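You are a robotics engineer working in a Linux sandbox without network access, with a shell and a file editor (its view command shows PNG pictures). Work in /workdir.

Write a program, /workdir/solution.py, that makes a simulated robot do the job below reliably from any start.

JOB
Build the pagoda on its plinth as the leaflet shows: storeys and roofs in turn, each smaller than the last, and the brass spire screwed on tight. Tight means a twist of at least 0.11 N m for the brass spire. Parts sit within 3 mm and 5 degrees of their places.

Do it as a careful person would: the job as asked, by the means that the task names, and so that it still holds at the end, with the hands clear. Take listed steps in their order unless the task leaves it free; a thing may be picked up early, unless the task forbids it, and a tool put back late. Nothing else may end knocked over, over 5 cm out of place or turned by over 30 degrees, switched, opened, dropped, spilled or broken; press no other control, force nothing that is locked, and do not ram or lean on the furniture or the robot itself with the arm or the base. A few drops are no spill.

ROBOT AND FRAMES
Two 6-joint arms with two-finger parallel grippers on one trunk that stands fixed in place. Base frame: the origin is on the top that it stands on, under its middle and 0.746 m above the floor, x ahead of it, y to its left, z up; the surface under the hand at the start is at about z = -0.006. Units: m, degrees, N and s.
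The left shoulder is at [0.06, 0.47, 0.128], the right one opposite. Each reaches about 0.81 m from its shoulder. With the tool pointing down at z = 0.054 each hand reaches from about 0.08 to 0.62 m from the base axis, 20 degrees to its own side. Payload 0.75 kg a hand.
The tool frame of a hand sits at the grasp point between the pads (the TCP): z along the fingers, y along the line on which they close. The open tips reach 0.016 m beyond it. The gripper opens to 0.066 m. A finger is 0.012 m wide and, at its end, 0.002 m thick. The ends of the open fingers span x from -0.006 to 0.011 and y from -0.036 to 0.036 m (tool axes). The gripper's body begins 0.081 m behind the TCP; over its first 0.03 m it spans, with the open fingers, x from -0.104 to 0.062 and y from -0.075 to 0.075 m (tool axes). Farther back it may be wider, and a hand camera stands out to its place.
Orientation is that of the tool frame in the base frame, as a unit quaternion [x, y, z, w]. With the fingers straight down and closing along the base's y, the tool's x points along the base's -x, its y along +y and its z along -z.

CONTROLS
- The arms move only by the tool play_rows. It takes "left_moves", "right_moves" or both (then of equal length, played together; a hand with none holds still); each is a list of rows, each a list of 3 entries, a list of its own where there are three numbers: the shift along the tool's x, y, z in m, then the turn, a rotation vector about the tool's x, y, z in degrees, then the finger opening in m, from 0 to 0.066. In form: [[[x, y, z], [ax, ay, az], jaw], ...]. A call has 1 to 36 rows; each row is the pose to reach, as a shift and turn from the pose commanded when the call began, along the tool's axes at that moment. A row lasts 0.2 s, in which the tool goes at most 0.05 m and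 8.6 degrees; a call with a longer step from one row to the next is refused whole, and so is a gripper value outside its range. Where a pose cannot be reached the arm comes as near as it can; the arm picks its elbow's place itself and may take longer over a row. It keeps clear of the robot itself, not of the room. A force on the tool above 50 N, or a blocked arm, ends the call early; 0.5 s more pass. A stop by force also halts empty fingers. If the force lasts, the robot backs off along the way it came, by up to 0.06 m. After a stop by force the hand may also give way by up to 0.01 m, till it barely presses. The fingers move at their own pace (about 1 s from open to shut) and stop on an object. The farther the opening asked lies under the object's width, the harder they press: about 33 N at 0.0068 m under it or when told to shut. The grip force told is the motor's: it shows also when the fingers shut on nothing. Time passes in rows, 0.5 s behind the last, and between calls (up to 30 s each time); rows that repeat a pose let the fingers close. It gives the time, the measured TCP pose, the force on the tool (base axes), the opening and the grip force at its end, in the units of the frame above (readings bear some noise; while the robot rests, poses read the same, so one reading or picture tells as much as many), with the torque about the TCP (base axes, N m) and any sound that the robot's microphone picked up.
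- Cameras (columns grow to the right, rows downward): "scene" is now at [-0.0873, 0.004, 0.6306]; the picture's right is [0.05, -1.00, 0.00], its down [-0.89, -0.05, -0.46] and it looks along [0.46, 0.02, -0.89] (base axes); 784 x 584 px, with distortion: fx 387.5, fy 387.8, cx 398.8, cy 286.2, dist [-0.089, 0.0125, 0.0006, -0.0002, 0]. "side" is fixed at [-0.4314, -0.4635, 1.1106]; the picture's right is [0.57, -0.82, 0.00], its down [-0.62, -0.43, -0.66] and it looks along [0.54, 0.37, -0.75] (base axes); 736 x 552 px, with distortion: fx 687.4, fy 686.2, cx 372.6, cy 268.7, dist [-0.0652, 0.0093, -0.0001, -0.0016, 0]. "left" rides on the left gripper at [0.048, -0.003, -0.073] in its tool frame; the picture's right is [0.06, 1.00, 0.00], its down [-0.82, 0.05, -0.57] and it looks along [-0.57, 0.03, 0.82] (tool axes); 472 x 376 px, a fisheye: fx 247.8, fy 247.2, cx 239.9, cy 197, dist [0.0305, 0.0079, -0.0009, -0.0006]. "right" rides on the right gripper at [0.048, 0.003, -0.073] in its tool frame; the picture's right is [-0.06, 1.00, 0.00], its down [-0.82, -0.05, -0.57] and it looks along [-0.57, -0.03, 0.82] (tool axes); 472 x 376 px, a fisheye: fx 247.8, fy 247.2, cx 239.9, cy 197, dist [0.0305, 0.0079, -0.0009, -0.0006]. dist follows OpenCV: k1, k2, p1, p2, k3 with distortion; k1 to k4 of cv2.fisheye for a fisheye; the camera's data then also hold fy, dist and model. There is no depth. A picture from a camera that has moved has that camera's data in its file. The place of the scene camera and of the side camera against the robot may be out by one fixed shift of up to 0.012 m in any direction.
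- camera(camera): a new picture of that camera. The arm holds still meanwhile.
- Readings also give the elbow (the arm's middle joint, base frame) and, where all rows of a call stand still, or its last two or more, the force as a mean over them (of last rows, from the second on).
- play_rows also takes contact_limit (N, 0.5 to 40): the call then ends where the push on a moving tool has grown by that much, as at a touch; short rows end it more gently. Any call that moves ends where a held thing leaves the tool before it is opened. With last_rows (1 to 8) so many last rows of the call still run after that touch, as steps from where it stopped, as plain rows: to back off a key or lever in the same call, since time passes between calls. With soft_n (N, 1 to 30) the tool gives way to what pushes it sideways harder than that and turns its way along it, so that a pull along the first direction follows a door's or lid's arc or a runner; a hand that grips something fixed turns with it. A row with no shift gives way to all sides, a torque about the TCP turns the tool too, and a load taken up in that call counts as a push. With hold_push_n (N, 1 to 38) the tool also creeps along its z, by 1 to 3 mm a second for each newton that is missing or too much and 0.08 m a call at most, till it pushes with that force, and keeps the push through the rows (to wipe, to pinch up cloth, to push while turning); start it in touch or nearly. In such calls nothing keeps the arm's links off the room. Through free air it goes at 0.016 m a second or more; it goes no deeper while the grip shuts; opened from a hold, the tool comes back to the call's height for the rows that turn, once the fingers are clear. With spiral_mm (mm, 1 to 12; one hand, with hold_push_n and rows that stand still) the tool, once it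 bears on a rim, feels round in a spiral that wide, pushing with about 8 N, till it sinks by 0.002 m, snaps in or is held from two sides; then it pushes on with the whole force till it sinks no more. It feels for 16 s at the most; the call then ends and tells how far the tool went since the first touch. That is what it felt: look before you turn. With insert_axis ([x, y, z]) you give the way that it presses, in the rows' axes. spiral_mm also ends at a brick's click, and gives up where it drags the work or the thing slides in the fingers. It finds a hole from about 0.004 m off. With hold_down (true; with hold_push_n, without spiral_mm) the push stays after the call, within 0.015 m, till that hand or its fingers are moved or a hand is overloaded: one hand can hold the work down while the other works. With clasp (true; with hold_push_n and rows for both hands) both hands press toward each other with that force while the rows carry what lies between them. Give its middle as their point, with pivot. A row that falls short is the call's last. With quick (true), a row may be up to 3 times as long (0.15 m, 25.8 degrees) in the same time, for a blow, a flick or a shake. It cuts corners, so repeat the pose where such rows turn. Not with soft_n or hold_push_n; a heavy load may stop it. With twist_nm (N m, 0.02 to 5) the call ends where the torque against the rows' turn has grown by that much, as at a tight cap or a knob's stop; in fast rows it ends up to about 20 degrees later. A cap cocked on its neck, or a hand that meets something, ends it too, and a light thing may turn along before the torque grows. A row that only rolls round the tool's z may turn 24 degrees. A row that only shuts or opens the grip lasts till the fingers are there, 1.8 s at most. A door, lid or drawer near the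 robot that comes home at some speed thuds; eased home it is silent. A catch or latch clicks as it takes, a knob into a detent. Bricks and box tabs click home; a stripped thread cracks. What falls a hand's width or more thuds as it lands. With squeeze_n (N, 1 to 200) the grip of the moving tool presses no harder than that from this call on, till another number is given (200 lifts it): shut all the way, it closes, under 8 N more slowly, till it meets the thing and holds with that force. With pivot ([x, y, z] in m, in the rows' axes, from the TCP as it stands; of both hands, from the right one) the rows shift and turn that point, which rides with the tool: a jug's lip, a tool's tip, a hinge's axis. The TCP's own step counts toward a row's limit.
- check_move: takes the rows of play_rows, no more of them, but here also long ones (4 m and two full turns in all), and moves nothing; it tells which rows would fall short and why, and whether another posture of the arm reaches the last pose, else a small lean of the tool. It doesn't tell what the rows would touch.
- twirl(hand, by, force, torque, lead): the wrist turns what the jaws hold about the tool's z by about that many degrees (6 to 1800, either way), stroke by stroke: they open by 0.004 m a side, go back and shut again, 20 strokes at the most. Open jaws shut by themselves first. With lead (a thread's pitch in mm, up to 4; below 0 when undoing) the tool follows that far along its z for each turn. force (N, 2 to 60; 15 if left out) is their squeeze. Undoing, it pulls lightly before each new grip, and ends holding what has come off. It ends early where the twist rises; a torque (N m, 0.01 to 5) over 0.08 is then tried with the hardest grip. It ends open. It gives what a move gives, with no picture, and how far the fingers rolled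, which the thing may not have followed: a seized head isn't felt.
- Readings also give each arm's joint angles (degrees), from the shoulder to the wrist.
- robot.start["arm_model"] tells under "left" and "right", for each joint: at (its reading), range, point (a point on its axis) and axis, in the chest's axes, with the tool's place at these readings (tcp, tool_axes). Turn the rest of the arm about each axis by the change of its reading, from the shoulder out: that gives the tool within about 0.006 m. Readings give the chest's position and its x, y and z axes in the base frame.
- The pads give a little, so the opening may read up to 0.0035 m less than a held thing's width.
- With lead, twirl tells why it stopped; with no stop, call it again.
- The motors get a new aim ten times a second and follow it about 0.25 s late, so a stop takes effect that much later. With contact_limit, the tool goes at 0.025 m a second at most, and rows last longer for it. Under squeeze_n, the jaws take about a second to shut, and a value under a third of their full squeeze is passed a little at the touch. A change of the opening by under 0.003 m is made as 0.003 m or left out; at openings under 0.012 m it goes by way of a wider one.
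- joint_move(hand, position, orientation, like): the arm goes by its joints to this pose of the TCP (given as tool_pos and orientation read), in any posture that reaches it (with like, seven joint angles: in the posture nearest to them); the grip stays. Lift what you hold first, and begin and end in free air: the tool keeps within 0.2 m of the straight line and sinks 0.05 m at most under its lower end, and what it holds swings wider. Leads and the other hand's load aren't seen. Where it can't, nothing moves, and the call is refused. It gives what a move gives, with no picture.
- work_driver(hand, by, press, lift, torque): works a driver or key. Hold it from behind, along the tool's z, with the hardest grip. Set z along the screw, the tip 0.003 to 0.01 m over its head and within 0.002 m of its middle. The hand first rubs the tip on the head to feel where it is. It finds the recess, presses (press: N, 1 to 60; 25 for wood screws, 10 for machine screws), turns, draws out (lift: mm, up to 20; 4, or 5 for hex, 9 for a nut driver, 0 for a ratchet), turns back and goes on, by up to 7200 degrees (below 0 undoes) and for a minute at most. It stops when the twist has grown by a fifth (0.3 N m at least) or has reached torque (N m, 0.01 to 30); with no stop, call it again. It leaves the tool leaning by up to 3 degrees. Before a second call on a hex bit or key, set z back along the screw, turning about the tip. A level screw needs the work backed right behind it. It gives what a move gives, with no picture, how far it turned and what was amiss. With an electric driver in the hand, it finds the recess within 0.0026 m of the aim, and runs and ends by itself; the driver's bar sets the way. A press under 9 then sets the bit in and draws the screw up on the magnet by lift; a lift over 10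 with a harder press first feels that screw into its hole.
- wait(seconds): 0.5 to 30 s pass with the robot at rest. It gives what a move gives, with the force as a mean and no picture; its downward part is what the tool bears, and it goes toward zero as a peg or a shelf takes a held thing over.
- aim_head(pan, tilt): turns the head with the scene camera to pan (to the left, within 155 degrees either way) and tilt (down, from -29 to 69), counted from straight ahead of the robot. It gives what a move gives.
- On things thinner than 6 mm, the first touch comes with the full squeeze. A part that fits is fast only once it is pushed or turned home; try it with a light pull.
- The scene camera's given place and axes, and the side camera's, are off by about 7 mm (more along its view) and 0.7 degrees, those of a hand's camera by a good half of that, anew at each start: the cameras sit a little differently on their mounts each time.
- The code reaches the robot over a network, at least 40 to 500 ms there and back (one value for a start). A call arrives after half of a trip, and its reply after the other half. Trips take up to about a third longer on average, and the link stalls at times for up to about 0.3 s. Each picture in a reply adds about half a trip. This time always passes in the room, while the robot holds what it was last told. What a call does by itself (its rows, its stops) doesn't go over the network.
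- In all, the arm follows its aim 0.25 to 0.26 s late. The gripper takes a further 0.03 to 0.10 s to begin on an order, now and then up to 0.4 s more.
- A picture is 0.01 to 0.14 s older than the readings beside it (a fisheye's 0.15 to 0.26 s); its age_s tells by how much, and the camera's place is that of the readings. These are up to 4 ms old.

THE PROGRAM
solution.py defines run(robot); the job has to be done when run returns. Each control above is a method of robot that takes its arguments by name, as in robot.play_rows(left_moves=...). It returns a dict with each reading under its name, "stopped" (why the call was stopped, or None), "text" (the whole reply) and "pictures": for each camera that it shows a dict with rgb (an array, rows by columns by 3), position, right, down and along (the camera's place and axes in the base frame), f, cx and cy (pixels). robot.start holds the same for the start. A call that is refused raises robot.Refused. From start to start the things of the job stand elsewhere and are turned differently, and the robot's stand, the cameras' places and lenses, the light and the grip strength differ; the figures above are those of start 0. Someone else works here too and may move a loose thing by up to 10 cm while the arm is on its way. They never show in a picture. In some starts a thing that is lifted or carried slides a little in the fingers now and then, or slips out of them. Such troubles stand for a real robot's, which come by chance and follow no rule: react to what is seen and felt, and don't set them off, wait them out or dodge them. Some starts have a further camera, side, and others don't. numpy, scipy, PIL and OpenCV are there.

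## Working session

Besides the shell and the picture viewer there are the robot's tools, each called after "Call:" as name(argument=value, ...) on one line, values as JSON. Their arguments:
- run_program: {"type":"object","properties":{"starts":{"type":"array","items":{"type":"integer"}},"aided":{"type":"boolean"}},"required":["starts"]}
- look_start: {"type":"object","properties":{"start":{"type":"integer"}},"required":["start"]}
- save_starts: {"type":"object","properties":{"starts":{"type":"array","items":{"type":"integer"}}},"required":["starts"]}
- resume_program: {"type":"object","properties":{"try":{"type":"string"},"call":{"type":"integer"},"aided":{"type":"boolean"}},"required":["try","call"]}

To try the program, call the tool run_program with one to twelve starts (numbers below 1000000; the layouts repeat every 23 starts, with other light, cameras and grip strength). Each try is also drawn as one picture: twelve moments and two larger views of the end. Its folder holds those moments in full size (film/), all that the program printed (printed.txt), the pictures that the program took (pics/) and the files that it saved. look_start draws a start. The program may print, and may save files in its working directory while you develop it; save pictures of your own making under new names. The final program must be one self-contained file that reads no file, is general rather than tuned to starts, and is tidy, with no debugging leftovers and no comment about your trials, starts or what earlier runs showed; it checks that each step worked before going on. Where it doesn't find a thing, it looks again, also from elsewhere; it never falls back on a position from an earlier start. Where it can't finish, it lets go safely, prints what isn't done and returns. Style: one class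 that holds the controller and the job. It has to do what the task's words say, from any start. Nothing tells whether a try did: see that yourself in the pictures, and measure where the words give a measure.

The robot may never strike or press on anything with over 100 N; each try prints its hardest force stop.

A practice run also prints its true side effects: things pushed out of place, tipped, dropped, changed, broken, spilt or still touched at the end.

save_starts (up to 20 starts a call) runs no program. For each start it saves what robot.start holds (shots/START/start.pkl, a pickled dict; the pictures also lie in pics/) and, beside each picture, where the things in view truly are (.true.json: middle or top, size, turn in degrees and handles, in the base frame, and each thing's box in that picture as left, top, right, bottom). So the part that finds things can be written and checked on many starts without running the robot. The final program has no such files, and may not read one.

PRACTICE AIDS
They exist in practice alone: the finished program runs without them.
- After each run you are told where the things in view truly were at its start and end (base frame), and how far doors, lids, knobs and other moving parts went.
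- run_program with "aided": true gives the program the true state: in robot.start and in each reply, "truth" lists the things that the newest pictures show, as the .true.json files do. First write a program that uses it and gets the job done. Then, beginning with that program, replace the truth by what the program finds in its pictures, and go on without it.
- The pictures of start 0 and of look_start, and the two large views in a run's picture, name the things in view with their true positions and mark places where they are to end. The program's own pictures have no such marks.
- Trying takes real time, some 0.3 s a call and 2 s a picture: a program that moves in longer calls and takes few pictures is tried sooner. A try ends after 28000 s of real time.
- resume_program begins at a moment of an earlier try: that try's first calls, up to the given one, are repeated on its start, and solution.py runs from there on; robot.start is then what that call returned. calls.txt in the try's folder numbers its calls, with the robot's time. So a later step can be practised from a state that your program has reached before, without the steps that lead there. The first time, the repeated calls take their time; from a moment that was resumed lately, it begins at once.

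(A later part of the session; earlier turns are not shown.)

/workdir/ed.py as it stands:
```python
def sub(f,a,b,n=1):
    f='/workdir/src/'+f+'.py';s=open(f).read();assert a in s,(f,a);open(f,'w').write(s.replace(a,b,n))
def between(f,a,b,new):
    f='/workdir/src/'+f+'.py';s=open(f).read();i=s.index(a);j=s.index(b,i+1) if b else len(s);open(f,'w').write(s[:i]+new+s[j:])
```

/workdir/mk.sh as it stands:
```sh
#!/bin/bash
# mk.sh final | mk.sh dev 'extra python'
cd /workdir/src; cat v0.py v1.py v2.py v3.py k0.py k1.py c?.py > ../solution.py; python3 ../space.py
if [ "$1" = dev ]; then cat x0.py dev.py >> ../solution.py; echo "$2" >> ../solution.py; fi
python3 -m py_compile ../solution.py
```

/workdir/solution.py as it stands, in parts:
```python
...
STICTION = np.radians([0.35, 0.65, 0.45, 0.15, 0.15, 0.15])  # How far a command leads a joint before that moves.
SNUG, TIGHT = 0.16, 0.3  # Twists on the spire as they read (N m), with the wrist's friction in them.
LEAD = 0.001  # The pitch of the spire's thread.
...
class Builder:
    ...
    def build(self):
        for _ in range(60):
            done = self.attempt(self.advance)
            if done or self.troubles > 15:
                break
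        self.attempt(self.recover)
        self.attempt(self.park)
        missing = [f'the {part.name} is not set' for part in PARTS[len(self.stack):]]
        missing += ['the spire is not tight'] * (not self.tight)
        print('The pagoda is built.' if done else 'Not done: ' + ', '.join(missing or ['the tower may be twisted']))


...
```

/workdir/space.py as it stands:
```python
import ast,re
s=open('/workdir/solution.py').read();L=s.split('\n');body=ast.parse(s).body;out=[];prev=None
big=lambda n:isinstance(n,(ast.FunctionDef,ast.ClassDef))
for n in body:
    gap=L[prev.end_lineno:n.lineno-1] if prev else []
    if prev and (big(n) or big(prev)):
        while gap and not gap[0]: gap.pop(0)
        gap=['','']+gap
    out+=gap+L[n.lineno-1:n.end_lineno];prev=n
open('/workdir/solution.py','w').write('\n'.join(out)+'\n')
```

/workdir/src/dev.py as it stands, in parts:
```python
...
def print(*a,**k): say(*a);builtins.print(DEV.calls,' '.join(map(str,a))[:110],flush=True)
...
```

Call:
run_program(starts=[230,231,232,233,234,235,236,237,238,239,240,241], aided=false)

```text
start 230: the program ran to its end; ended at 1058 s after 549 calls; force stops 0; side effects: none; picture: runs/043_start230/film.png
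truly, at the start (base frame, m): pagoda plinth middle [0.163, -0.02, 0.014], turned 166.0 degrees; largest pagoda storey middle [0.06, -0.274, 0.014], turned 168.0 degrees; largest pagoda roof middle [0.477, 0.429, 0.013], turned 164.0 degrees; second largest pagoda storey middle [0.312, 0.31, 0.014], turned 17.0 degrees; second largest pagoda roof middle [0.349, -0.035, 0.013], turned 53.0 degrees; second smallest pagoda storey middle [0.214, -0.262, 0.014], turned 155.0 degrees; second smallest pagoda roof middle [0.227, 0.208, 0.013], turned 72.0 degrees; smallest pagoda storey middle [0.543, 0.29, 0.014], turned 79.0 degrees; smallest pagoda roof middle [0.371, -0.3, 0.012], turned 157.0 degrees; brass spire middle [0.446, -0.126, 0.002], turned -88.0 degrees; pagoda leaflet middle [0.631, -0.016, 0.126], turned -106.0 degrees
truly, at the end (base frame, m): pagoda plinth middle [0.163, -0.02, 0.014], turned 166.0 degrees; largest pagoda storey middle [0.163, -0.02, 0.045], turned 164.0 degrees; largest pagoda roof middle [0.163, -0.02, 0.074], turned 75.0 degrees; second largest pagoda storey middle [0.163, -0.021, 0.103], turned -15.0 degrees; second largest pagoda roof middle [0.163, -0.021, 0.132], turned -13.0 degrees; second smallest pagoda storey middle [0.163, -0.021, 0.161], turned 167.0 degrees; second smallest pagoda roof middle [0.162, -0.02, 0.19], turned -14.0 degrees; smallest pagoda storey middle [0.163, -0.02, 0.219], turned -13.0 degrees; smallest pagoda roof middle [0.163, -0.02, 0.247], turned 167.0 degrees; brass spire middle [0.163, -0.02, 0.284], turned -167.0 degrees; notebook middle [0.521, -0.6, 0.0], turned -107.0 degrees
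The pagoda is built.

start 231: the program ran to its end; ended at 1006 s after 615 calls; force stops 0; side effects: none; picture: runs/043_start231/film.png
truly, at the start (base frame, m): pagoda plinth middle [0.228, -0.285, 0.02], turned -70.0 degrees; largest pagoda storey middle [0.445, -0.05, 0.02], turned -166.0 degrees; largest pagoda roof middle [0.207, 0.282, 0.019], turned 10.0 degrees; second largest pagoda storey middle [0.243, 0.123, 0.02], turned -128.0 degrees; second largest pagoda roof middle [0.37, -0.253, 0.019], turned -72.0 degrees; second smallest pagoda storey middle [0.426, -0.355, 0.02], turned -97.0 degrees; second smallest pagoda roof middle [0.293, -0.01, 0.019], turned -155.0 degrees; smallest pagoda storey middle [0.252, -0.164, 0.02], turned 149.0 degrees; smallest pagoda roof middle [0.628, -0.426, 0.018], turned 7.0 degrees; brass spire middle [0.191, -0.067, 0.008], turned -89.0 degrees; pagoda leaflet middle [0.679, -0.056, 0.132], turned -82.0 degrees
truly, at the end (base frame, m): pagoda plinth middle [0.232, -0.282, 0.02], turned -71.0 degrees; largest pagoda storey middle [0.231, -0.282, 0.051], turned -160.0 degrees; largest pagoda roof middle [0.231, -0.282, 0.08], turned 19.0 degrees; second largest pagoda storey middle [0.232, -0.282, 0.109], turned -161.0 degrees; second largest pagoda roof middle [0.232, -0.282, 0.138], turned -71.0 degrees; second smallest pagoda storey middle [0.232, -0.282, 0.167], turned -69.0 degrees; second smallest pagoda roof middle [0.232, -0.282, 0.196], turned -159.0 degrees; smallest pagoda storey middle [0.232, -0.282, 0.225], turned -160.0 degrees; smallest pagoda roof middle [0.232, -0.282, 0.253], turned 20.0 degrees; brass spire middle [0.232, -0.282, 0.29], turned 178.0 degrees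; pen pot middle [0.545, 0.598, 0.049], turned -75.0 degrees
Trouble: the right arm stopped short: stopped in row 5 (right hand): the held thing left the tool; the commanded pose is now the measured one
The pagoda is built.

start 232: the program ran to its end; ended at 1143 s after 610 calls; force stops 0; side effects: none; picture: runs/043_start232/film.png
truly, at the start (base frame, m): pagoda plinth middle [0.208, -0.058, 0.017], turned -93.0 degrees; largest pagoda storey middle [0.427, -0.508, 0.017], turned -175.0 degrees; largest pagoda roof middle [0.441, 0.303, 0.016], turned 61.0 degrees; second largest pagoda storey middle [0.192, 0.35, 0.017], turned -17.0 degrees; second largest pagoda roof middle [0.423, -0.011, 0.016], turned 31.0 degrees; second smallest pagoda storey middle [0.254, -0.272, 0.017], turned 16.0 degrees; second smallest pagoda roof middle [0.133, 0.087, 0.016], turned 179.0 degrees; smallest pagoda storey middle [0.337, 0.122, 0.017], turned -149.0 degrees; smallest pagoda roof middle [0.136, -0.332, 0.015], turned 166.0 degrees; brass spire middle [0.408, -0.181, 0.005], turned -31.0 degrees; pagoda leaflet middle [0.629, -0.132, 0.13], turned -90.0 degrees
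truly, at the end (base frame, m): pagoda plinth middle [0.208, -0.058, 0.017], turned -93.0 degrees; largest pagoda storey middle [0.208, -0.058, 0.048], turned -96.0 degrees; largest pagoda roof middle [0.208, -0.059, 0.077], turned -5.0 degrees; second largest pagoda storey middle [0.208, -0.059, 0.106], turned 175.0 degrees; second largest pagoda roof middle [0.208, -0.059, 0.135], turned -4.0 degrees; second smallest pagoda storey middle [0.208, -0.06, 0.164], turned 86.0 degrees; second smallest pagoda roof middle [0.209, -0.06, 0.193], turned -93.0 degrees; smallest pagoda storey middle [0.209, -0.06, 0.222], turned -94.0 degrees; smallest pagoda roof middle [0.208, -0.06, 0.25], turned -94.0 degrees; brass spire middle [0.208, -0.06, 0.288], turned -106.0 degrees; notebook middle [0.57, -0.69, 0.003], turned -101.0 degrees
The pagoda is built.

start 233: the program ran to its end; ended at 1030 s after 584 calls; force stops 0; side effects: none; picture: runs/043_start233/film.png
truly, at the start (base frame, m): pagoda plinth middle [0.149, -0.11, 0.013], turned -4.0 degrees; largest pagoda storey middle [0.311, -0.081, 0.012], turned -53.0 degrees; largest pagoda roof middle [0.398, 0.306, 0.011], turned 49.0 degrees; second largest pagoda storey middle [-0.029, 0.12, 0.012], turned -178.0 degrees; second largest pagoda roof middle [0.329, -0.222, 0.011], turned 64.0 degrees; second smallest pagoda storey middle [0.013, -0.282, 0.012], turned -2.0 degrees; second smallest pagoda roof middle [0.302, 0.073, 0.011], turned -108.0 degrees; smallest pagoda storey middle [0.082, 0.111, 0.012], turned -119.0 degrees; smallest pagoda roof middle [0.329, -0.369, 0.011], turned -6.0 degrees; brass spire middle [0.093, -0.252, 0.0], turned 162.0 degrees; pagoda leaflet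 middle [0.531, -0.072, 0.125], turned -87.0 degrees
truly, at the end (base frame, m): pagoda plinth middle [0.149, -0.11, 0.013], turned -14.0 degrees; largest pagoda storey middle [0.149, -0.11, 0.043], turned -105.0 degrees; largest pagoda roof middle [0.149, -0.111, 0.072], turned -105.0 degrees; second largest pagoda storey middle [0.148, -0.111, 0.101], turned 165.0 degrees; second largest pagoda roof middle [0.148, -0.11, 0.13], turned 76.0 degrees; second smallest pagoda storey middle [0.148, -0.11, 0.159], turned -14.0 degrees; second smallest pagoda roof middle [0.148, -0.11, 0.188], turned -103.0 degrees; smallest pagoda storey middle [0.149, -0.11, 0.217], turned -14.0 degrees; smallest pagoda roof middle [0.149, -0.109, 0.246], turned 77.0 degrees; brass spire middle [0.149, -0.109, 0.283], turned 72.0 degrees; pen pot middle [0.536, 0.626, 0.041], turned -86.0 degrees; notebook middle [0.553, -0.606, -0.001], turned -94.0 degrees
Trouble: the roof 1 has been moved
Trouble: the right arm stopped short: out of reach
The pagoda is built.

start 234: the program ran to its end; ended at 1051 s after 592 calls; force stops 0; side effects: none; picture: runs/043_start234/film.png
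truly, at the start (base frame, m): pagoda plinth middle [0.116, 0.177, 0.011], turned 134.0 degrees; largest pagoda storey middle [0.454, -0.169, 0.011], turned 13.0 degrees; largest pagoda roof middle [0.458, 0.548, 0.01], turned 94.0 degrees; second largest pagoda storey middle [0.248, 0.489, 0.011], turned 74.0 degrees; second largest pagoda roof middle [0.378, 0.065, 0.01], turned -98.0 degrees; second smallest pagoda storey middle [0.329, -0.243, 0.011], turned 0.0 degrees; second smallest pagoda roof middle [0.347, 0.312, 0.01], turned -42.0 degrees; smallest pagoda storey middle [0.498, 0.215, 0.011], turned 154.0 degrees; smallest pagoda roof middle [0.333, -0.113, 0.009], turned 8.0 degrees; brass spire middle [0.294, 0.175, -0.001], turned -130.0 degrees; pagoda leaflet middle [0.66, 0.201, 0.123], turned -84.0 degrees
truly, at the end (base frame, m): pagoda plinth middle [0.116, 0.174, 0.011], turned 133.0 degrees; largest pagoda storey middle [0.116, 0.174, 0.042], turned 43.0 degrees; largest pagoda roof middle [0.116, 0.175, 0.071], turned 43.0 degrees; second largest pagoda storey middle [0.116, 0.174, 0.1], turned 42.0 degrees; second largest pagoda roof middle [0.116, 0.174, 0.129], turned -138.0 degrees; second smallest pagoda storey middle [0.116, 0.174, 0.158], turned 42.0 degrees; second smallest pagoda roof middle [0.116, 0.173, 0.187], turned -48.0 degrees; smallest pagoda storey middle [0.116, 0.173, 0.216], turned 131.0 degrees; smallest pagoda roof middle [0.116, 0.173, 0.244], turned 42.0 degrees; brass spire middle [0.116, 0.173, 0.281], turned -83.0 degrees
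The pagoda is built.

start 235: the program ran to its end; ended at 1004 s after 564 calls; force stops 0; side effects: none; picture: runs/043_start235/film.png
truly, at the start (base frame, m): pagoda plinth middle [0.247, 0.043, 0.02], turned 56.0 degrees; largest pagoda storey middle [0.161, -0.183, 0.02], turned 101.0 degrees; largest pagoda roof middle [0.326, 0.318, 0.019], turned -71.0 degrees; second largest pagoda storey middle [0.363, 0.191, 0.02], turned 31.0 degrees; second largest pagoda roof middle [0.402, -0.173, 0.019], turned 42.0 degrees; second smallest pagoda storey middle [0.092, -0.256, 0.02], turned 144.0 degrees; second smallest pagoda roof middle [0.196, 0.208, 0.019], turned 161.0 degrees; smallest pagoda storey middle [0.11, 0.341, 0.02], turned -77.0 degrees; smallest pagoda roof middle [0.434, -0.332, 0.018], turned -144.0 degrees; brass spire middle [0.168, -0.352, 0.008], turned -74.0 degrees; pagoda leaflet middle [0.625, 0.024, 0.132], turned -80.0 degrees
truly, at the end (base frame, m): pagoda plinth middle [0.247, 0.043, 0.02], turned 56.0 degrees; largest pagoda storey middle [0.247, 0.043, 0.051], turned 55.0 degrees; largest pagoda roof middle [0.247, 0.043, 0.08], turned -35.0 degrees; second largest pagoda storey middle [0.247, 0.043, 0.109], turned 55.0 degrees; second largest pagoda roof middle [0.246, 0.043, 0.138], turned 56.0 degrees; second smallest pagoda storey middle [0.247, 0.043, 0.167], turned 56.0 degrees; second smallest pagoda roof middle [0.247, 0.043, 0.196], turned 146.0 degrees; smallest pagoda storey middle [0.247, 0.043, 0.225], turned 56.0 degrees; smallest pagoda roof middle [0.246, 0.043, 0.253], turned -34.0 degrees; brass spire middle [0.246, 0.043, 0.29], turned 9.0 degrees; pen pot middle [0.503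, 0.709, 0.049], turned -78.0 degrees
Trouble: the right arm stopped short: stopped in row 4 (right hand): the held thing left the tool; the commanded pose is now the measured one
Trouble: the spire needs another grip
The pagoda is built.

start 236: the program ran to its end; ended at 1081 s after 583 calls; force stops 0; side effects: none; picture: runs/043_start236/film.png
truly, at the start (base frame, m): pagoda plinth middle [0.337, 0.159, 0.014], turned -169.0 degrees; largest pagoda storey middle [0.272, -0.194, 0.014], turned -86.0 degrees; largest pagoda roof middle [0.308, 0.488, 0.013], turned -11.0 degrees; second largest pagoda storey middle [0.379, 0.317, 0.014], turned -159.0 degrees; second largest pagoda roof middle [0.341, -0.026, 0.013], turned 149.0 degrees; second smallest pagoda storey middle [0.434, -0.145, 0.014], turned -150.0 degrees; second smallest pagoda roof middle [0.137, 0.205, 0.013], turned 160.0 degrees; smallest pagoda storey middle [0.465, 0.406, 0.014], turned -164.0 degrees; smallest pagoda roof middle [0.169, -0.296, 0.012], turned 3.0 degrees; brass spire middle [0.379, -0.291, 0.002], turned -139.0 degrees; pagoda leaflet middle [0.623, 0.076, 0.126], turned -82.0 degrees
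truly, at the end (base frame, m): pagoda plinth middle [0.337, 0.158, 0.014], turned -178.0 degrees; largest pagoda storey middle [0.337, 0.158, 0.045], turned 2.0 degrees; largest pagoda roof middle [0.337, 0.158, 0.074], turned -89.0 degrees; second largest pagoda storey middle [0.337, 0.159, 0.103], turned -179.0 degrees; second largest pagoda roof middle [0.337, 0.159, 0.132], turned -179.0 degrees; second smallest pagoda storey middle [0.337, 0.158, 0.161], turned -179.0 degrees; second smallest pagoda roof middle [0.338, 0.158, 0.19], turned 92.0 degrees; smallest pagoda storey middle [0.338, 0.158, 0.219], turned 92.0 degrees; smallest pagoda roof middle [0.338, 0.158, 0.247], turned -89.0 degrees; brass spire middle [0.338, 0.158, 0.284], turned -138.0 degrees
Trouble: the storey 3 needs another grip
Trouble: the storey 3 needs another grip
The pagoda is built.

start 237: the program ran to its end; ended at 1278 s after 601 calls; force stops 0; side effects: none; picture: runs/043_start237/film.png
truly, at the start (base frame, m): pagoda plinth middle [0.336, 0.148, 0.02], turned -84.0 degrees; largest pagoda storey middle [0.289, -0.345, 0.02], turned -174.0 degrees; largest pagoda roof middle [0.293, 0.457, 0.019], turned -164.0 degrees; second largest pagoda storey middle [0.183, 0.288, 0.02], turned -118.0 degrees; second largest pagoda roof middle [0.279, -0.04, 0.019], turned 73.0 degrees; second smallest pagoda storey middle [0.132, -0.2, 0.02], turned -168.0 degrees; second smallest pagoda roof middle [0.123, -0.046, 0.019], turned -66.0 degrees; smallest pagoda storey middle [0.125, 0.055, 0.02], turned -20.0 degrees; smallest pagoda roof middle [0.424, -0.24, 0.018], turned -131.0 degrees; brass spire middle [0.038, -0.331, 0.008], turned -54.0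 degrees; pagoda leaflet middle [0.552, 0.097, 0.132], turned -81.0 degrees
truly, at the end (base frame, m): pagoda plinth middle [0.337, 0.146, 0.02], turned -85.0 degrees; largest pagoda storey middle [0.338, 0.146, 0.051], turned -175.0 degrees; largest pagoda roof middle [0.338, 0.146, 0.08], turned 94.0 degrees; second largest pagoda storey middle [0.338, 0.147, 0.109], turned -176.0 degrees; second largest pagoda roof middle [0.338, 0.147, 0.138], turned 94.0 degrees; second smallest pagoda storey middle [0.338, 0.147, 0.167], turned -176.0 degrees; second smallest pagoda roof middle [0.338, 0.146, 0.196], turned 5.0 degrees; smallest pagoda storey middle [0.338, 0.146, 0.225], turned 5.0 degrees; smallest pagoda roof middle [0.339, 0.146, 0.253], turned -175.0 degrees; brass spire middle [0.339, 0.146, 0.29], turned -98.0 degrees; notebook middle [0.594, -0.572, 0.006], turned -97.0 degrees; pen pot middle [0.623, 0.659, 0.049], turned -89.0 degrees
The pagoda is built.

start 238: the program ran to its end; ended at 1232 s after 678 calls; force stops 0; side effects: none; picture: runs/043_start238/film.png
truly, at the start (base frame, m): pagoda plinth middle [0.215, 0.187, 0.011], turned -8.0 degrees; largest pagoda storey middle [0.138, -0.053, 0.01], turned 61.0 degrees; largest pagoda roof middle [0.502, 0.507, 0.009], turned -78.0 degrees; second largest pagoda storey middle [0.348, 0.403, 0.01], turned -134.0 degrees; second largest pagoda roof middle [0.425, -0.041, 0.009], turned -48.0 degrees; second smallest pagoda storey middle [0.197, -0.289, 0.01], turned 167.0 degrees; second smallest pagoda roof middle [0.455, 0.103, 0.009], turned -82.0 degrees; smallest pagoda storey middle [0.411, 0.296, 0.01], turned 156.0 degrees; smallest pagoda roof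 middle [0.028, -0.276, 0.009], turned -4.0 degrees; brass spire middle [0.254, -0.122, -0.002], turned -163.0 degrees; pagoda leaflet middle [0.682, 0.021, 0.123], turned -105.0 degrees
truly, at the end (base frame, m): pagoda plinth middle [0.215, 0.186, 0.011], turned -8.0 degrees; largest pagoda storey middle [0.215, 0.186, 0.041], turned 82.0 degrees; largest pagoda roof middle [0.216, 0.187, 0.07], turned 171.0 degrees; second largest pagoda storey middle [0.215, 0.187, 0.099], turned 172.0 degrees; second largest pagoda roof middle [0.215, 0.187, 0.128], turned -98.0 degrees; second smallest pagoda storey middle [0.215, 0.187, 0.157], turned 173.0 degrees; second smallest pagoda roof middle [0.215, 0.187, 0.186], turned -99.0 degrees; smallest pagoda storey middle [0.215, 0.187, 0.215], turned 83.0 degrees; smallest pagoda roof middle [0.215, 0.186, 0.244], turned -97.0 degrees; brass spire middle [0.215, 0.186, 0.281], turned -5.0 degrees; notebook middle [0.555, -0.578, -0.003], turned 71.0 degrees
Trouble: the right arm stopped short: stopped in row 19 (right hand): the held thing left the tool; the commanded pose is now the measured one
The pagoda is built.

start 239: the program ran to its end; ended at 1177 s after 634 calls; force stops 0; side effects: none; picture: runs/043_start239/film.png
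truly, at the start (base frame, m): pagoda plinth middle [0.133, 0.107, 0.015], turned -169.0 degrees; largest pagoda storey middle [0.262, -0.026, 0.015], turned 12.0 degrees; largest pagoda roof middle [0.441, 0.434, 0.014], turned -63.0 degrees; second largest pagoda storey middle [0.147, 0.315, 0.015], turned 32.0 degrees; second largest pagoda roof middle [0.36, -0.226, 0.014], turned 2.0 degrees; second smallest pagoda storey middle [0.182, -0.269, 0.015], turned 107.0 degrees; second smallest pagoda roof middle [0.354, 0.212, 0.014], turned 163.0 degrees; smallest pagoda storey middle [0.416, -0.105, 0.015], turned -88.0 degrees; smallest pagoda roof middle [0.201, -0.366, 0.013], turned 56.0 degrees; brass spire middle [0.486, -0.335, 0.003], turned -31.0 degrees; pagoda leaflet middle [0.644, 0.047, 0.127], turned -87.0 degrees
truly, at the end (base frame, m): pagoda plinth middle [0.133, 0.108, 0.015], turned -177.0 degrees; largest pagoda storey middle [0.133, 0.108, 0.046], turned 3.0 degrees; largest pagoda roof middle [0.133, 0.108, 0.075], turned -177.0 degrees; second largest pagoda storey middle [0.133, 0.109, 0.104], turned 3.0 degrees; second largest pagoda roof middle [0.133, 0.109, 0.133], turned 93.0 degrees; second smallest pagoda storey middle [0.133, 0.109, 0.162], turned 93.0 degrees; second smallest pagoda roof middle [0.134, 0.109, 0.191], turned 93.0 degrees; smallest pagoda storey middle [0.134, 0.109, 0.22], turned -87.0 degrees; smallest pagoda roof middle [0.134, 0.109, 0.248], turned 3.0 degrees; brass spire middle [0.134, 0.109, 0.285], turned 169.0 degrees; pen pot middle [0.635, 0.647, 0.044], turned -87.0 degrees
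The pagoda is built.

start 240: the program ran to its end; ended at 1149 s after 644 calls; force stops 0; side effects: none; picture: runs/043_start240/film.png
truly, at the start (base frame, m): pagoda plinth middle [0.22, -0.012, 0.014], turned 2.0 degrees; largest pagoda storey middle [0.32, -0.474, 0.014], turned -112.0 degrees; largest pagoda roof middle [0.455, 0.303, 0.013], turned 121.0 degrees; second largest pagoda storey middle [0.427, 0.05, 0.014], turned -28.0 degrees; second largest pagoda roof middle [0.493, -0.114, 0.013], turned 119.0 degrees; second smallest pagoda storey middle [0.497, -0.402, 0.014], turned -90.0 degrees; second smallest pagoda roof middle [0.138, 0.266, 0.013], turned -120.0 degrees; smallest pagoda storey middle [0.247, -0.188, 0.014], turned 103.0 degrees; smallest pagoda roof middle [0.341, -0.309, 0.012], turned 4.0 degrees; brass spire middle [0.192, -0.288, 0.002], turned 162.0 degrees; pagoda leaflet middle [0.692, 0.037, 0.126], turned -81.0 degrees
truly, at the end (base frame, m): pagoda plinth middle [0.219, -0.012, 0.014], turned 1.0 degrees; largest pagoda storey middle [0.219, -0.012, 0.045], turned 1.0 degrees; largest pagoda roof middle [0.219, -0.011, 0.074], turned 90.0 degrees; second largest pagoda storey middle [0.219, -0.012, 0.103], turned -89.0 degrees; second largest pagoda roof middle [0.219, -0.011, 0.131], turned -180.0 degrees; second smallest pagoda storey middle [0.219, -0.011, 0.16], turned 1.0 degrees; second smallest pagoda roof middle [0.219, -0.011, 0.189], turned -179.0 degrees; smallest pagoda storey middle [0.219, -0.011, 0.218], turned 92.0 degrees; smallest pagoda roof middle [0.22, -0.011, 0.247], turned 2.0 degrees; brass spire middle [0.22, -0.011, 0.284], turned -168.0 degrees
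The pagoda is built.

start 241: the program ran to its end; ended at 1097 s after 600 calls; force stops 0; side effects: none; picture: runs/043_start241/film.png
truly, at the start (base frame, m): pagoda plinth middle [0.169, 0.128, 0.015], turned -60.0 degrees; largest pagoda storey middle [0.123, -0.148, 0.015], turned -171.0 degrees; largest pagoda roof middle [0.278, 0.355, 0.014], turned 143.0 degrees; second largest pagoda storey middle [-0.037, 0.206, 0.015], turned 36.0 degrees; second largest pagoda roof middle [0.352, 0.05, 0.014], turned -75.0 degrees; second smallest pagoda storey middle [0.263, -0.166, 0.015], turned 88.0 degrees; second smallest pagoda roof middle [0.368, 0.208, 0.014], turned -167.0 degrees; smallest pagoda storey middle [0.022, 0.327, 0.015], turned -100.0 degrees; smallest pagoda roof middle [0.327, -0.39, 0.013], turned 123.0 degrees; brass spire middle [0.513, -0.303, 0.003], turned -115.0 degrees; pagoda leaflet middle [0.583, 0.126, 0.127], turned -80.0 degrees
truly, at the end (base frame, m): pagoda plinth middle [0.168, 0.124, 0.015], turned -63.0 degrees; largest pagoda storey middle [0.168, 0.124, 0.046], turned -151.0 degrees; largest pagoda roof middle [0.169, 0.125, 0.075], turned 116.0 degrees; second largest pagoda storey middle [0.169, 0.125, 0.104], turned 117.0 degrees; second largest pagoda roof middle [0.169, 0.125, 0.133], turned -63.0 degrees; second smallest pagoda storey middle [0.169, 0.126, 0.162], turned -152.0 degrees; second smallest pagoda roof middle [0.169, 0.125, 0.191], turned -152.0 degrees; smallest pagoda storey middle [0.169, 0.125, 0.22], turned -152.0 degrees; smallest pagoda roof middle [0.169, 0.124, 0.248], turned 118.0 degrees; brass spire middle [0.169, 0.124, 0.285], turned -111.0 degrees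; pen pot middle [0.493, 0.775, 0.044], turned -77.0 degrees
Trouble: the right arm stopped short: stopped in row 5 (right hand): the held thing left the tool; the commanded pose is now the measured one
The pagoda is built.
```

```bash
cd /workdir && ls runs/043_start233 | head; cat ev.py; python3 ev.py runs/043_*; tail -n 60 runs/043_start233/calls.txt | cut -c1-200 | head -20
```

```text
calls.txt
film
film.png
pics
printed.txt
solution.py
from lib import *
for run in sys.argv[1:]:
    run=os.path.basename(run)
    L=[e for e in pickle.load(open(f'/workdir/runs/{run}/log.pkl','rb')) if e[1]=='look']
    def rep(e,tag):
        th=e[4];c=lambda k:np.array(th[NAMES[k]]['centre'])
        print(run,tag,e[0],'off',[round(1e3*np.linalg.norm((c(k)-c(0))[:2]),1).item() for k in range(1,len(e[3]['stack']))],'tw',[round((th[NAMES[k]]['yaw']-th[NAMES[0]]['yaw']+45)%90-45) for k in range(1,min(9,len(e[3]['stack'])))],'z',round(1e3*(c(9)-c(0))[2]))
    pre=[e for e in L if len(e[3]['stack'])==9 and e[2]=='scene']
    if pre and os.environ.get('PRE'): rep(pre[0],'pre')
    rep(L[-1],'end')
525 907.9 s play_rows
526 909.3 s play_rows
527 909.3 s camera
528 913.2 s play_rows
529 913.4 s camera
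530 918.6 s play_rows
531 918.7 s camera
532 920.2 s play_rows
533 922.0 s play_rows
534 923.7 s play_rows
535 927.5 s play_rows
536 930.9 s play_rows
537 933.9 s play_rows
538 936.5 s play_rows
539 938.9 s play_rows
540 940.9 s play_rows
541 942.5 s play_rows
542 943.7 s play_rows
543 945.5 s play_rows
544 947.0 s play_rowsTraceback (most recent call last):
  File "/workdir/ev.py", line 4, in <module>
    L=[e for e in pickle.load(open(f'/workdir/runs/{run}/log.pkl','rb')) if e[1]=='look']
                              ~~~~^^^^^^^^^^^^^^^^^^^^^^^^^^^^^^^^^^^^^
FileNotFoundError: [Errno 2] No such file or directory: '/workdir/runs/043_start230/log.pkl'
```

View /workdir/runs/043_start232/film.png

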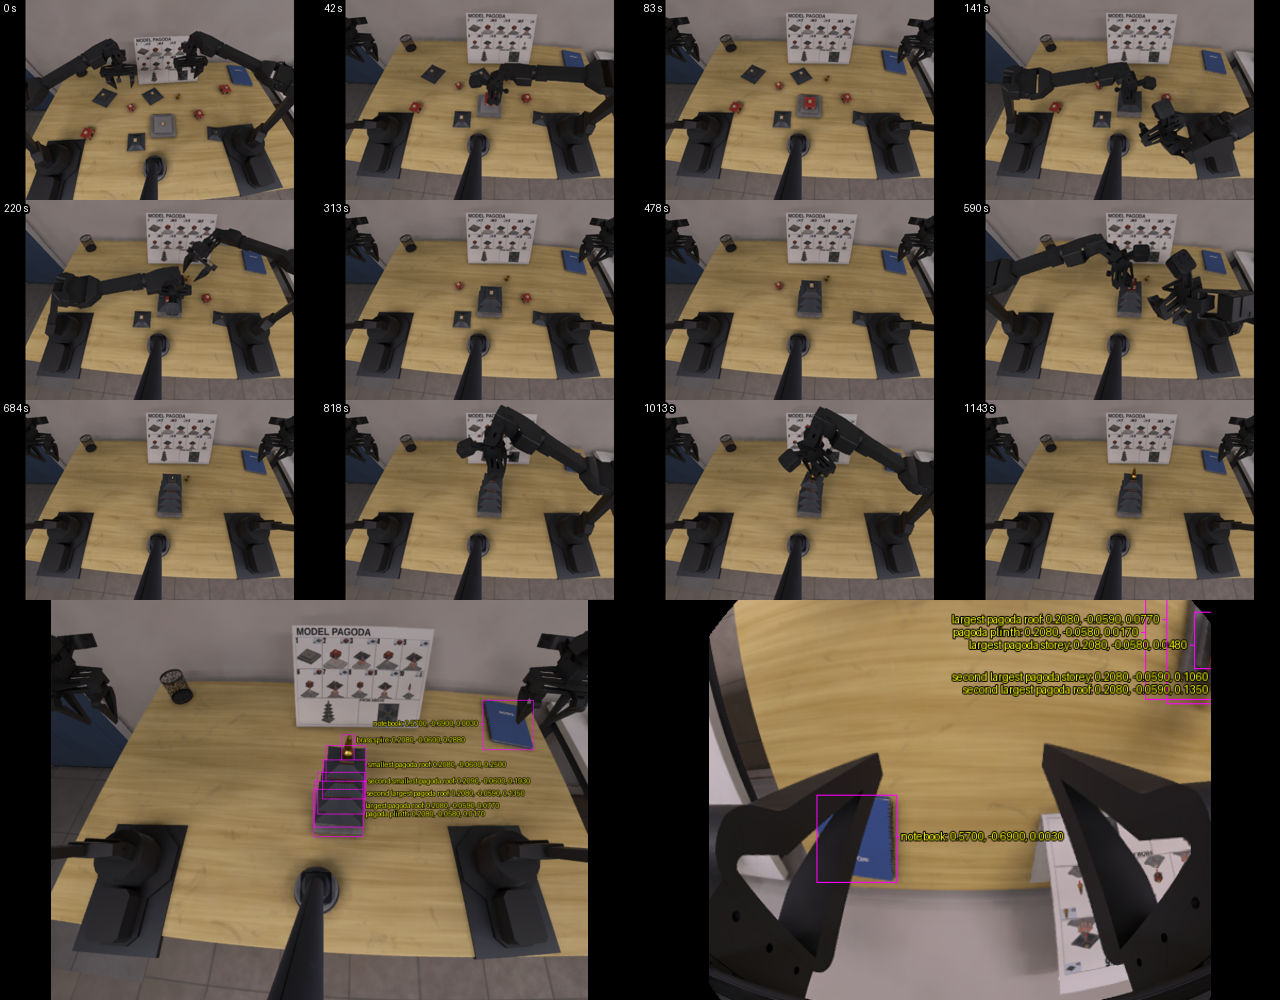

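```bash
cd /workdir && cat > t54.py <<'EOF'
import re,sys,glob
for f in sorted(sum([glob.glob(f'runs/{a}_*/log.txt') for a in sys.argv[1:]],[])):
    s=open(f).read();s=s[:s.index(' inspect')] if ' inspect' in s else s
    M=[float(x) for x in re.findall(r'swivel [-\d.]+ 22 .* M ([-\d.]+)',s)]
    print(f[5:-8],M[-7:],'' if M and max(M)>.3 else '<<<')
EOF
python3 t54.py 036 041 042; sed -n '/def stroke/,/def note_twists/p' solution.py
```

```text
036_start161 [0.18, 0.16, 0.23, 0.3] <<<
036_start162 [0.17, 0.29, 0.17, 0.23, 0.31] 
036_start163 [0.14, 0.17, 0.15, 0.42] 
036_start164 [0.22, 0.25, 0.27, 0.2, 0.18, 0.21, 0.33] 
036_start165 [0.24, 0.21, 0.26, 0.27, 0.29, 0.28, 0.33] 
036_start166 [0.14, 0.16, 0.28, 0.35] 
036_start167 [0.2, 0.25, 0.3, 0.38] 
036_start170 [0.23, 0.29, 0.26, 0.23, 0.25, 0.29, 0.25] <<<
036_start173 [] <<<
036_start180 [0.14, 0.2, 0.18, 0.22, 0.26, 0.22, 0.32] 
036_start182 [0.29, 0.32] 
036_start183 [0.38] 
041_start173 [0.18, 0.25, 0.25, 0.33] 
041_start207 [0.2, 0.24, 0.22, 0.23, 0.26, 0.26, 0.32] 
041_start208 [0.16, 0.22, 0.21, 0.2, 0.26, 0.24, 0.31] 
041_start209 [0.2, 0.2, 0.2, 0.23, 0.16, 0.14, 0.32] 
041_start210 [0.19, 0.18, 0.15, 0.41] 
041_start211 [0.2, 0.2, 0.25, 0.26, 0.27, 0.28, 0.32] 
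041_start212 [0.15, 0.2, 0.22, 0.23, 0.26, 0.31] 
041_start213 [0.18, 0.18, 0.19, 0.23, 0.25, 0.29, 0.34] 
041_start214 [0.19, 0.25, 0.29, 0.31] 
041_start215 [0.25, 0.29, 0.37] 
041_start216 [0.2, 0.19, 0.2, 0.33] 
041_start217 [0.13, 0.15, 0.22, 0.24, 0.25, 0.29, 0.32] 
042_start218 [0.14, 0.14, 0.23, 0.24, 0.29, 0.31, 0.32] 
042_start219 [0.16, 0.16, 0.22, 0.26, 0.26, 0.27, 0.32] 
042_start220 [0.15, 0.56] 
042_start221 [0.15, 0.14, 0.15, 0.13, 0.5] 
042_start222 [0.14, 0.17, 0.15, 0.19, 0.27, 0.28, 0.35] 
042_start223 [0.25, 0.24, 0.25, 0.28, 0.26, 0.29, 0.3] <<<
042_start224 [0.22, 0.17, 0.2, 0.29, 0.21, 0.29, 0.38] 
042_start225 [0.16, 0.2, 0.19, 0.23, 0.26, 0.28, 0.33] 
042_start226 [0.22, 0.27, 0.27, 0.28, 0.26, 0.26, 0.35] 
042_start227 [0.2, 0.16, 0.16, 0.22, 0.39] 
042_start228 [0.11, 0.33] 
042_start229 [0.09, 0.16, 0.29, 0.26, 0.36] 
    def stroke(self, hand, end, free):
        """Turn the gripped spire on toward the heading end; tells whether it has come tight.

        Unless it still runs free, the hand bears down hard, so that the tower does not turn along."""
        strained = 0
        while True:
            torque = -np.array(self.reply[hand + '_moment']) @ forward(hand, self.read[hand])[:3, 2]
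            strained += torque > SNUG
            if torque > TIGHT or strained > 7 or self.clasp.yaw - end < 0.5:
                return torque > TIGHT
            angle, step = (3, 1.6) if torque > SNUG else (130, 7.5) if free and not strained else (14, 3)
            more = float(max(TIGHT - torque, 0.14))
            self.swivel(hand, max(end, self.clasp.yaw - angle), 6 if free else 22, step, twist_nm=more)

    def screw(self):
        """Screw the spire down stroke by stroke, until it is tight or takes the whole tower along."""
        hand = self.nearer_hand()
        yaw, pitch, swing = self.stance(hand, 0.012)
        self.reach_top(hand, yaw, pitch)
        start, firm = self.seat, False
        for _ in range(int(10 * 180 / swing)):
            self.swivel(hand, yaw if firm else yaw + swing, -3, 18, quick=True)
            height = np.clip(self.see_top(hand), 0, 0.007)
            twisted = heading(inv(self.places[0]) @ self.seat)
            play = np.clip(twisted / 8, -PLAY, PLAY)
            self.note_twists(heading(self.places[0]) + twisted - play * np.arange(8, -1, -2))
            if firm or heading(inv(start) @ self.seat) < -36:
                self.tight = height < 0.002
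                break
            self.clasp_top(hand, height, PARTS[SPIRE].width)
            firm = self.stroke(hand, yaw - swing, height > 0.0007 + LEAD * swing / 180)
            self.swivel(hand, self.clasp.yaw, 0)
            self.unclasp(hand)
        if not self.tight:
            raise RuntimeError('the spire does not screw down')

    def note_twists(self, headings):
```

```bash
cd /workdir && cat > e.py <<'EOF'
from ed import *
for f in ('c0','c2','c3'):
    p=f'/workdir/src/{f}.py';s=open(p).read();open(p,'w').write(s.replace('self.tight','self.screwed'))
sub('c0','SNUG, TIGHT = 0.16, 0.3','SNUG, ENOUGH, TIGHT = 0.16, 0.2, 0.3')
sub('c0','''        self.clasp, self.screwed, self.tops, self.troubles = None, False, [], 0
''','''        self.clasp, self.screwed, self.torque, self.tops = None, False, 0.0, []
        self.troubles = 0
''')
sub('c2','''            strained += torque > SNUG
''','''            strained += torque > SNUG
            self.torque = max(self.torque, float(torque))
''')
sub('c2','start, firm = self.seat, False','start, firm, self.torque = self.seat, False, 0.0')
between('c3',"        missing += ['the spire","\n\ndef run",'''        if not self.screwed or self.torque < ENOUGH:
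            missing.append('the spire is not tight')
        if self.screwed and not done:
            missing.append('the tower may be twisted')
        if missing:
            print('Not done: ' + ', '.join(missing) + '.')
        else:
            print(f'The pagoda is built; the twist on the spire read {self.torque:.2f} N m.')
''')
EOF
python3 e.py && ./mk.sh final && diff final_043.py solution.py | grep '^>' ; awk 'length($0)>120' solution.py; cp solution.py final_044.py
```

```text
> SNUG, ENOUGH, TIGHT = 0.16, 0.2, 0.3  # Twists on the spire as they read (N m), with the wrist's friction in them.
>         self.clasp, self.screwed, self.torque, self.tops = None, False, 0.0, []
>         self.troubles = 0
>             self.stack, self.screwed, self.tops = self.stack[:k], False, []
>             self.fallen[SPIRE], self.stack, self.screwed = self.seat, self.stack[:SPIRE], False
>             self.torque = max(self.torque, float(torque))
>         start, firm, self.torque = self.seat, False, 0.0
>                 self.screwed = height < 0.002
>         if not self.screwed:
>         elif not self.screwed:
>         if not self.screwed or self.torque < ENOUGH:
>             missing.append('the spire is not tight')
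>         if self.screwed and not done:
>             missing.append('the tower may be twisted')
>         if missing:
>             print('Not done: ' + ', '.join(missing) + '.')
>         else:
>             print(f'The pagoda is built; the twist on the spire read {self.torque:.2f} N m.')
```

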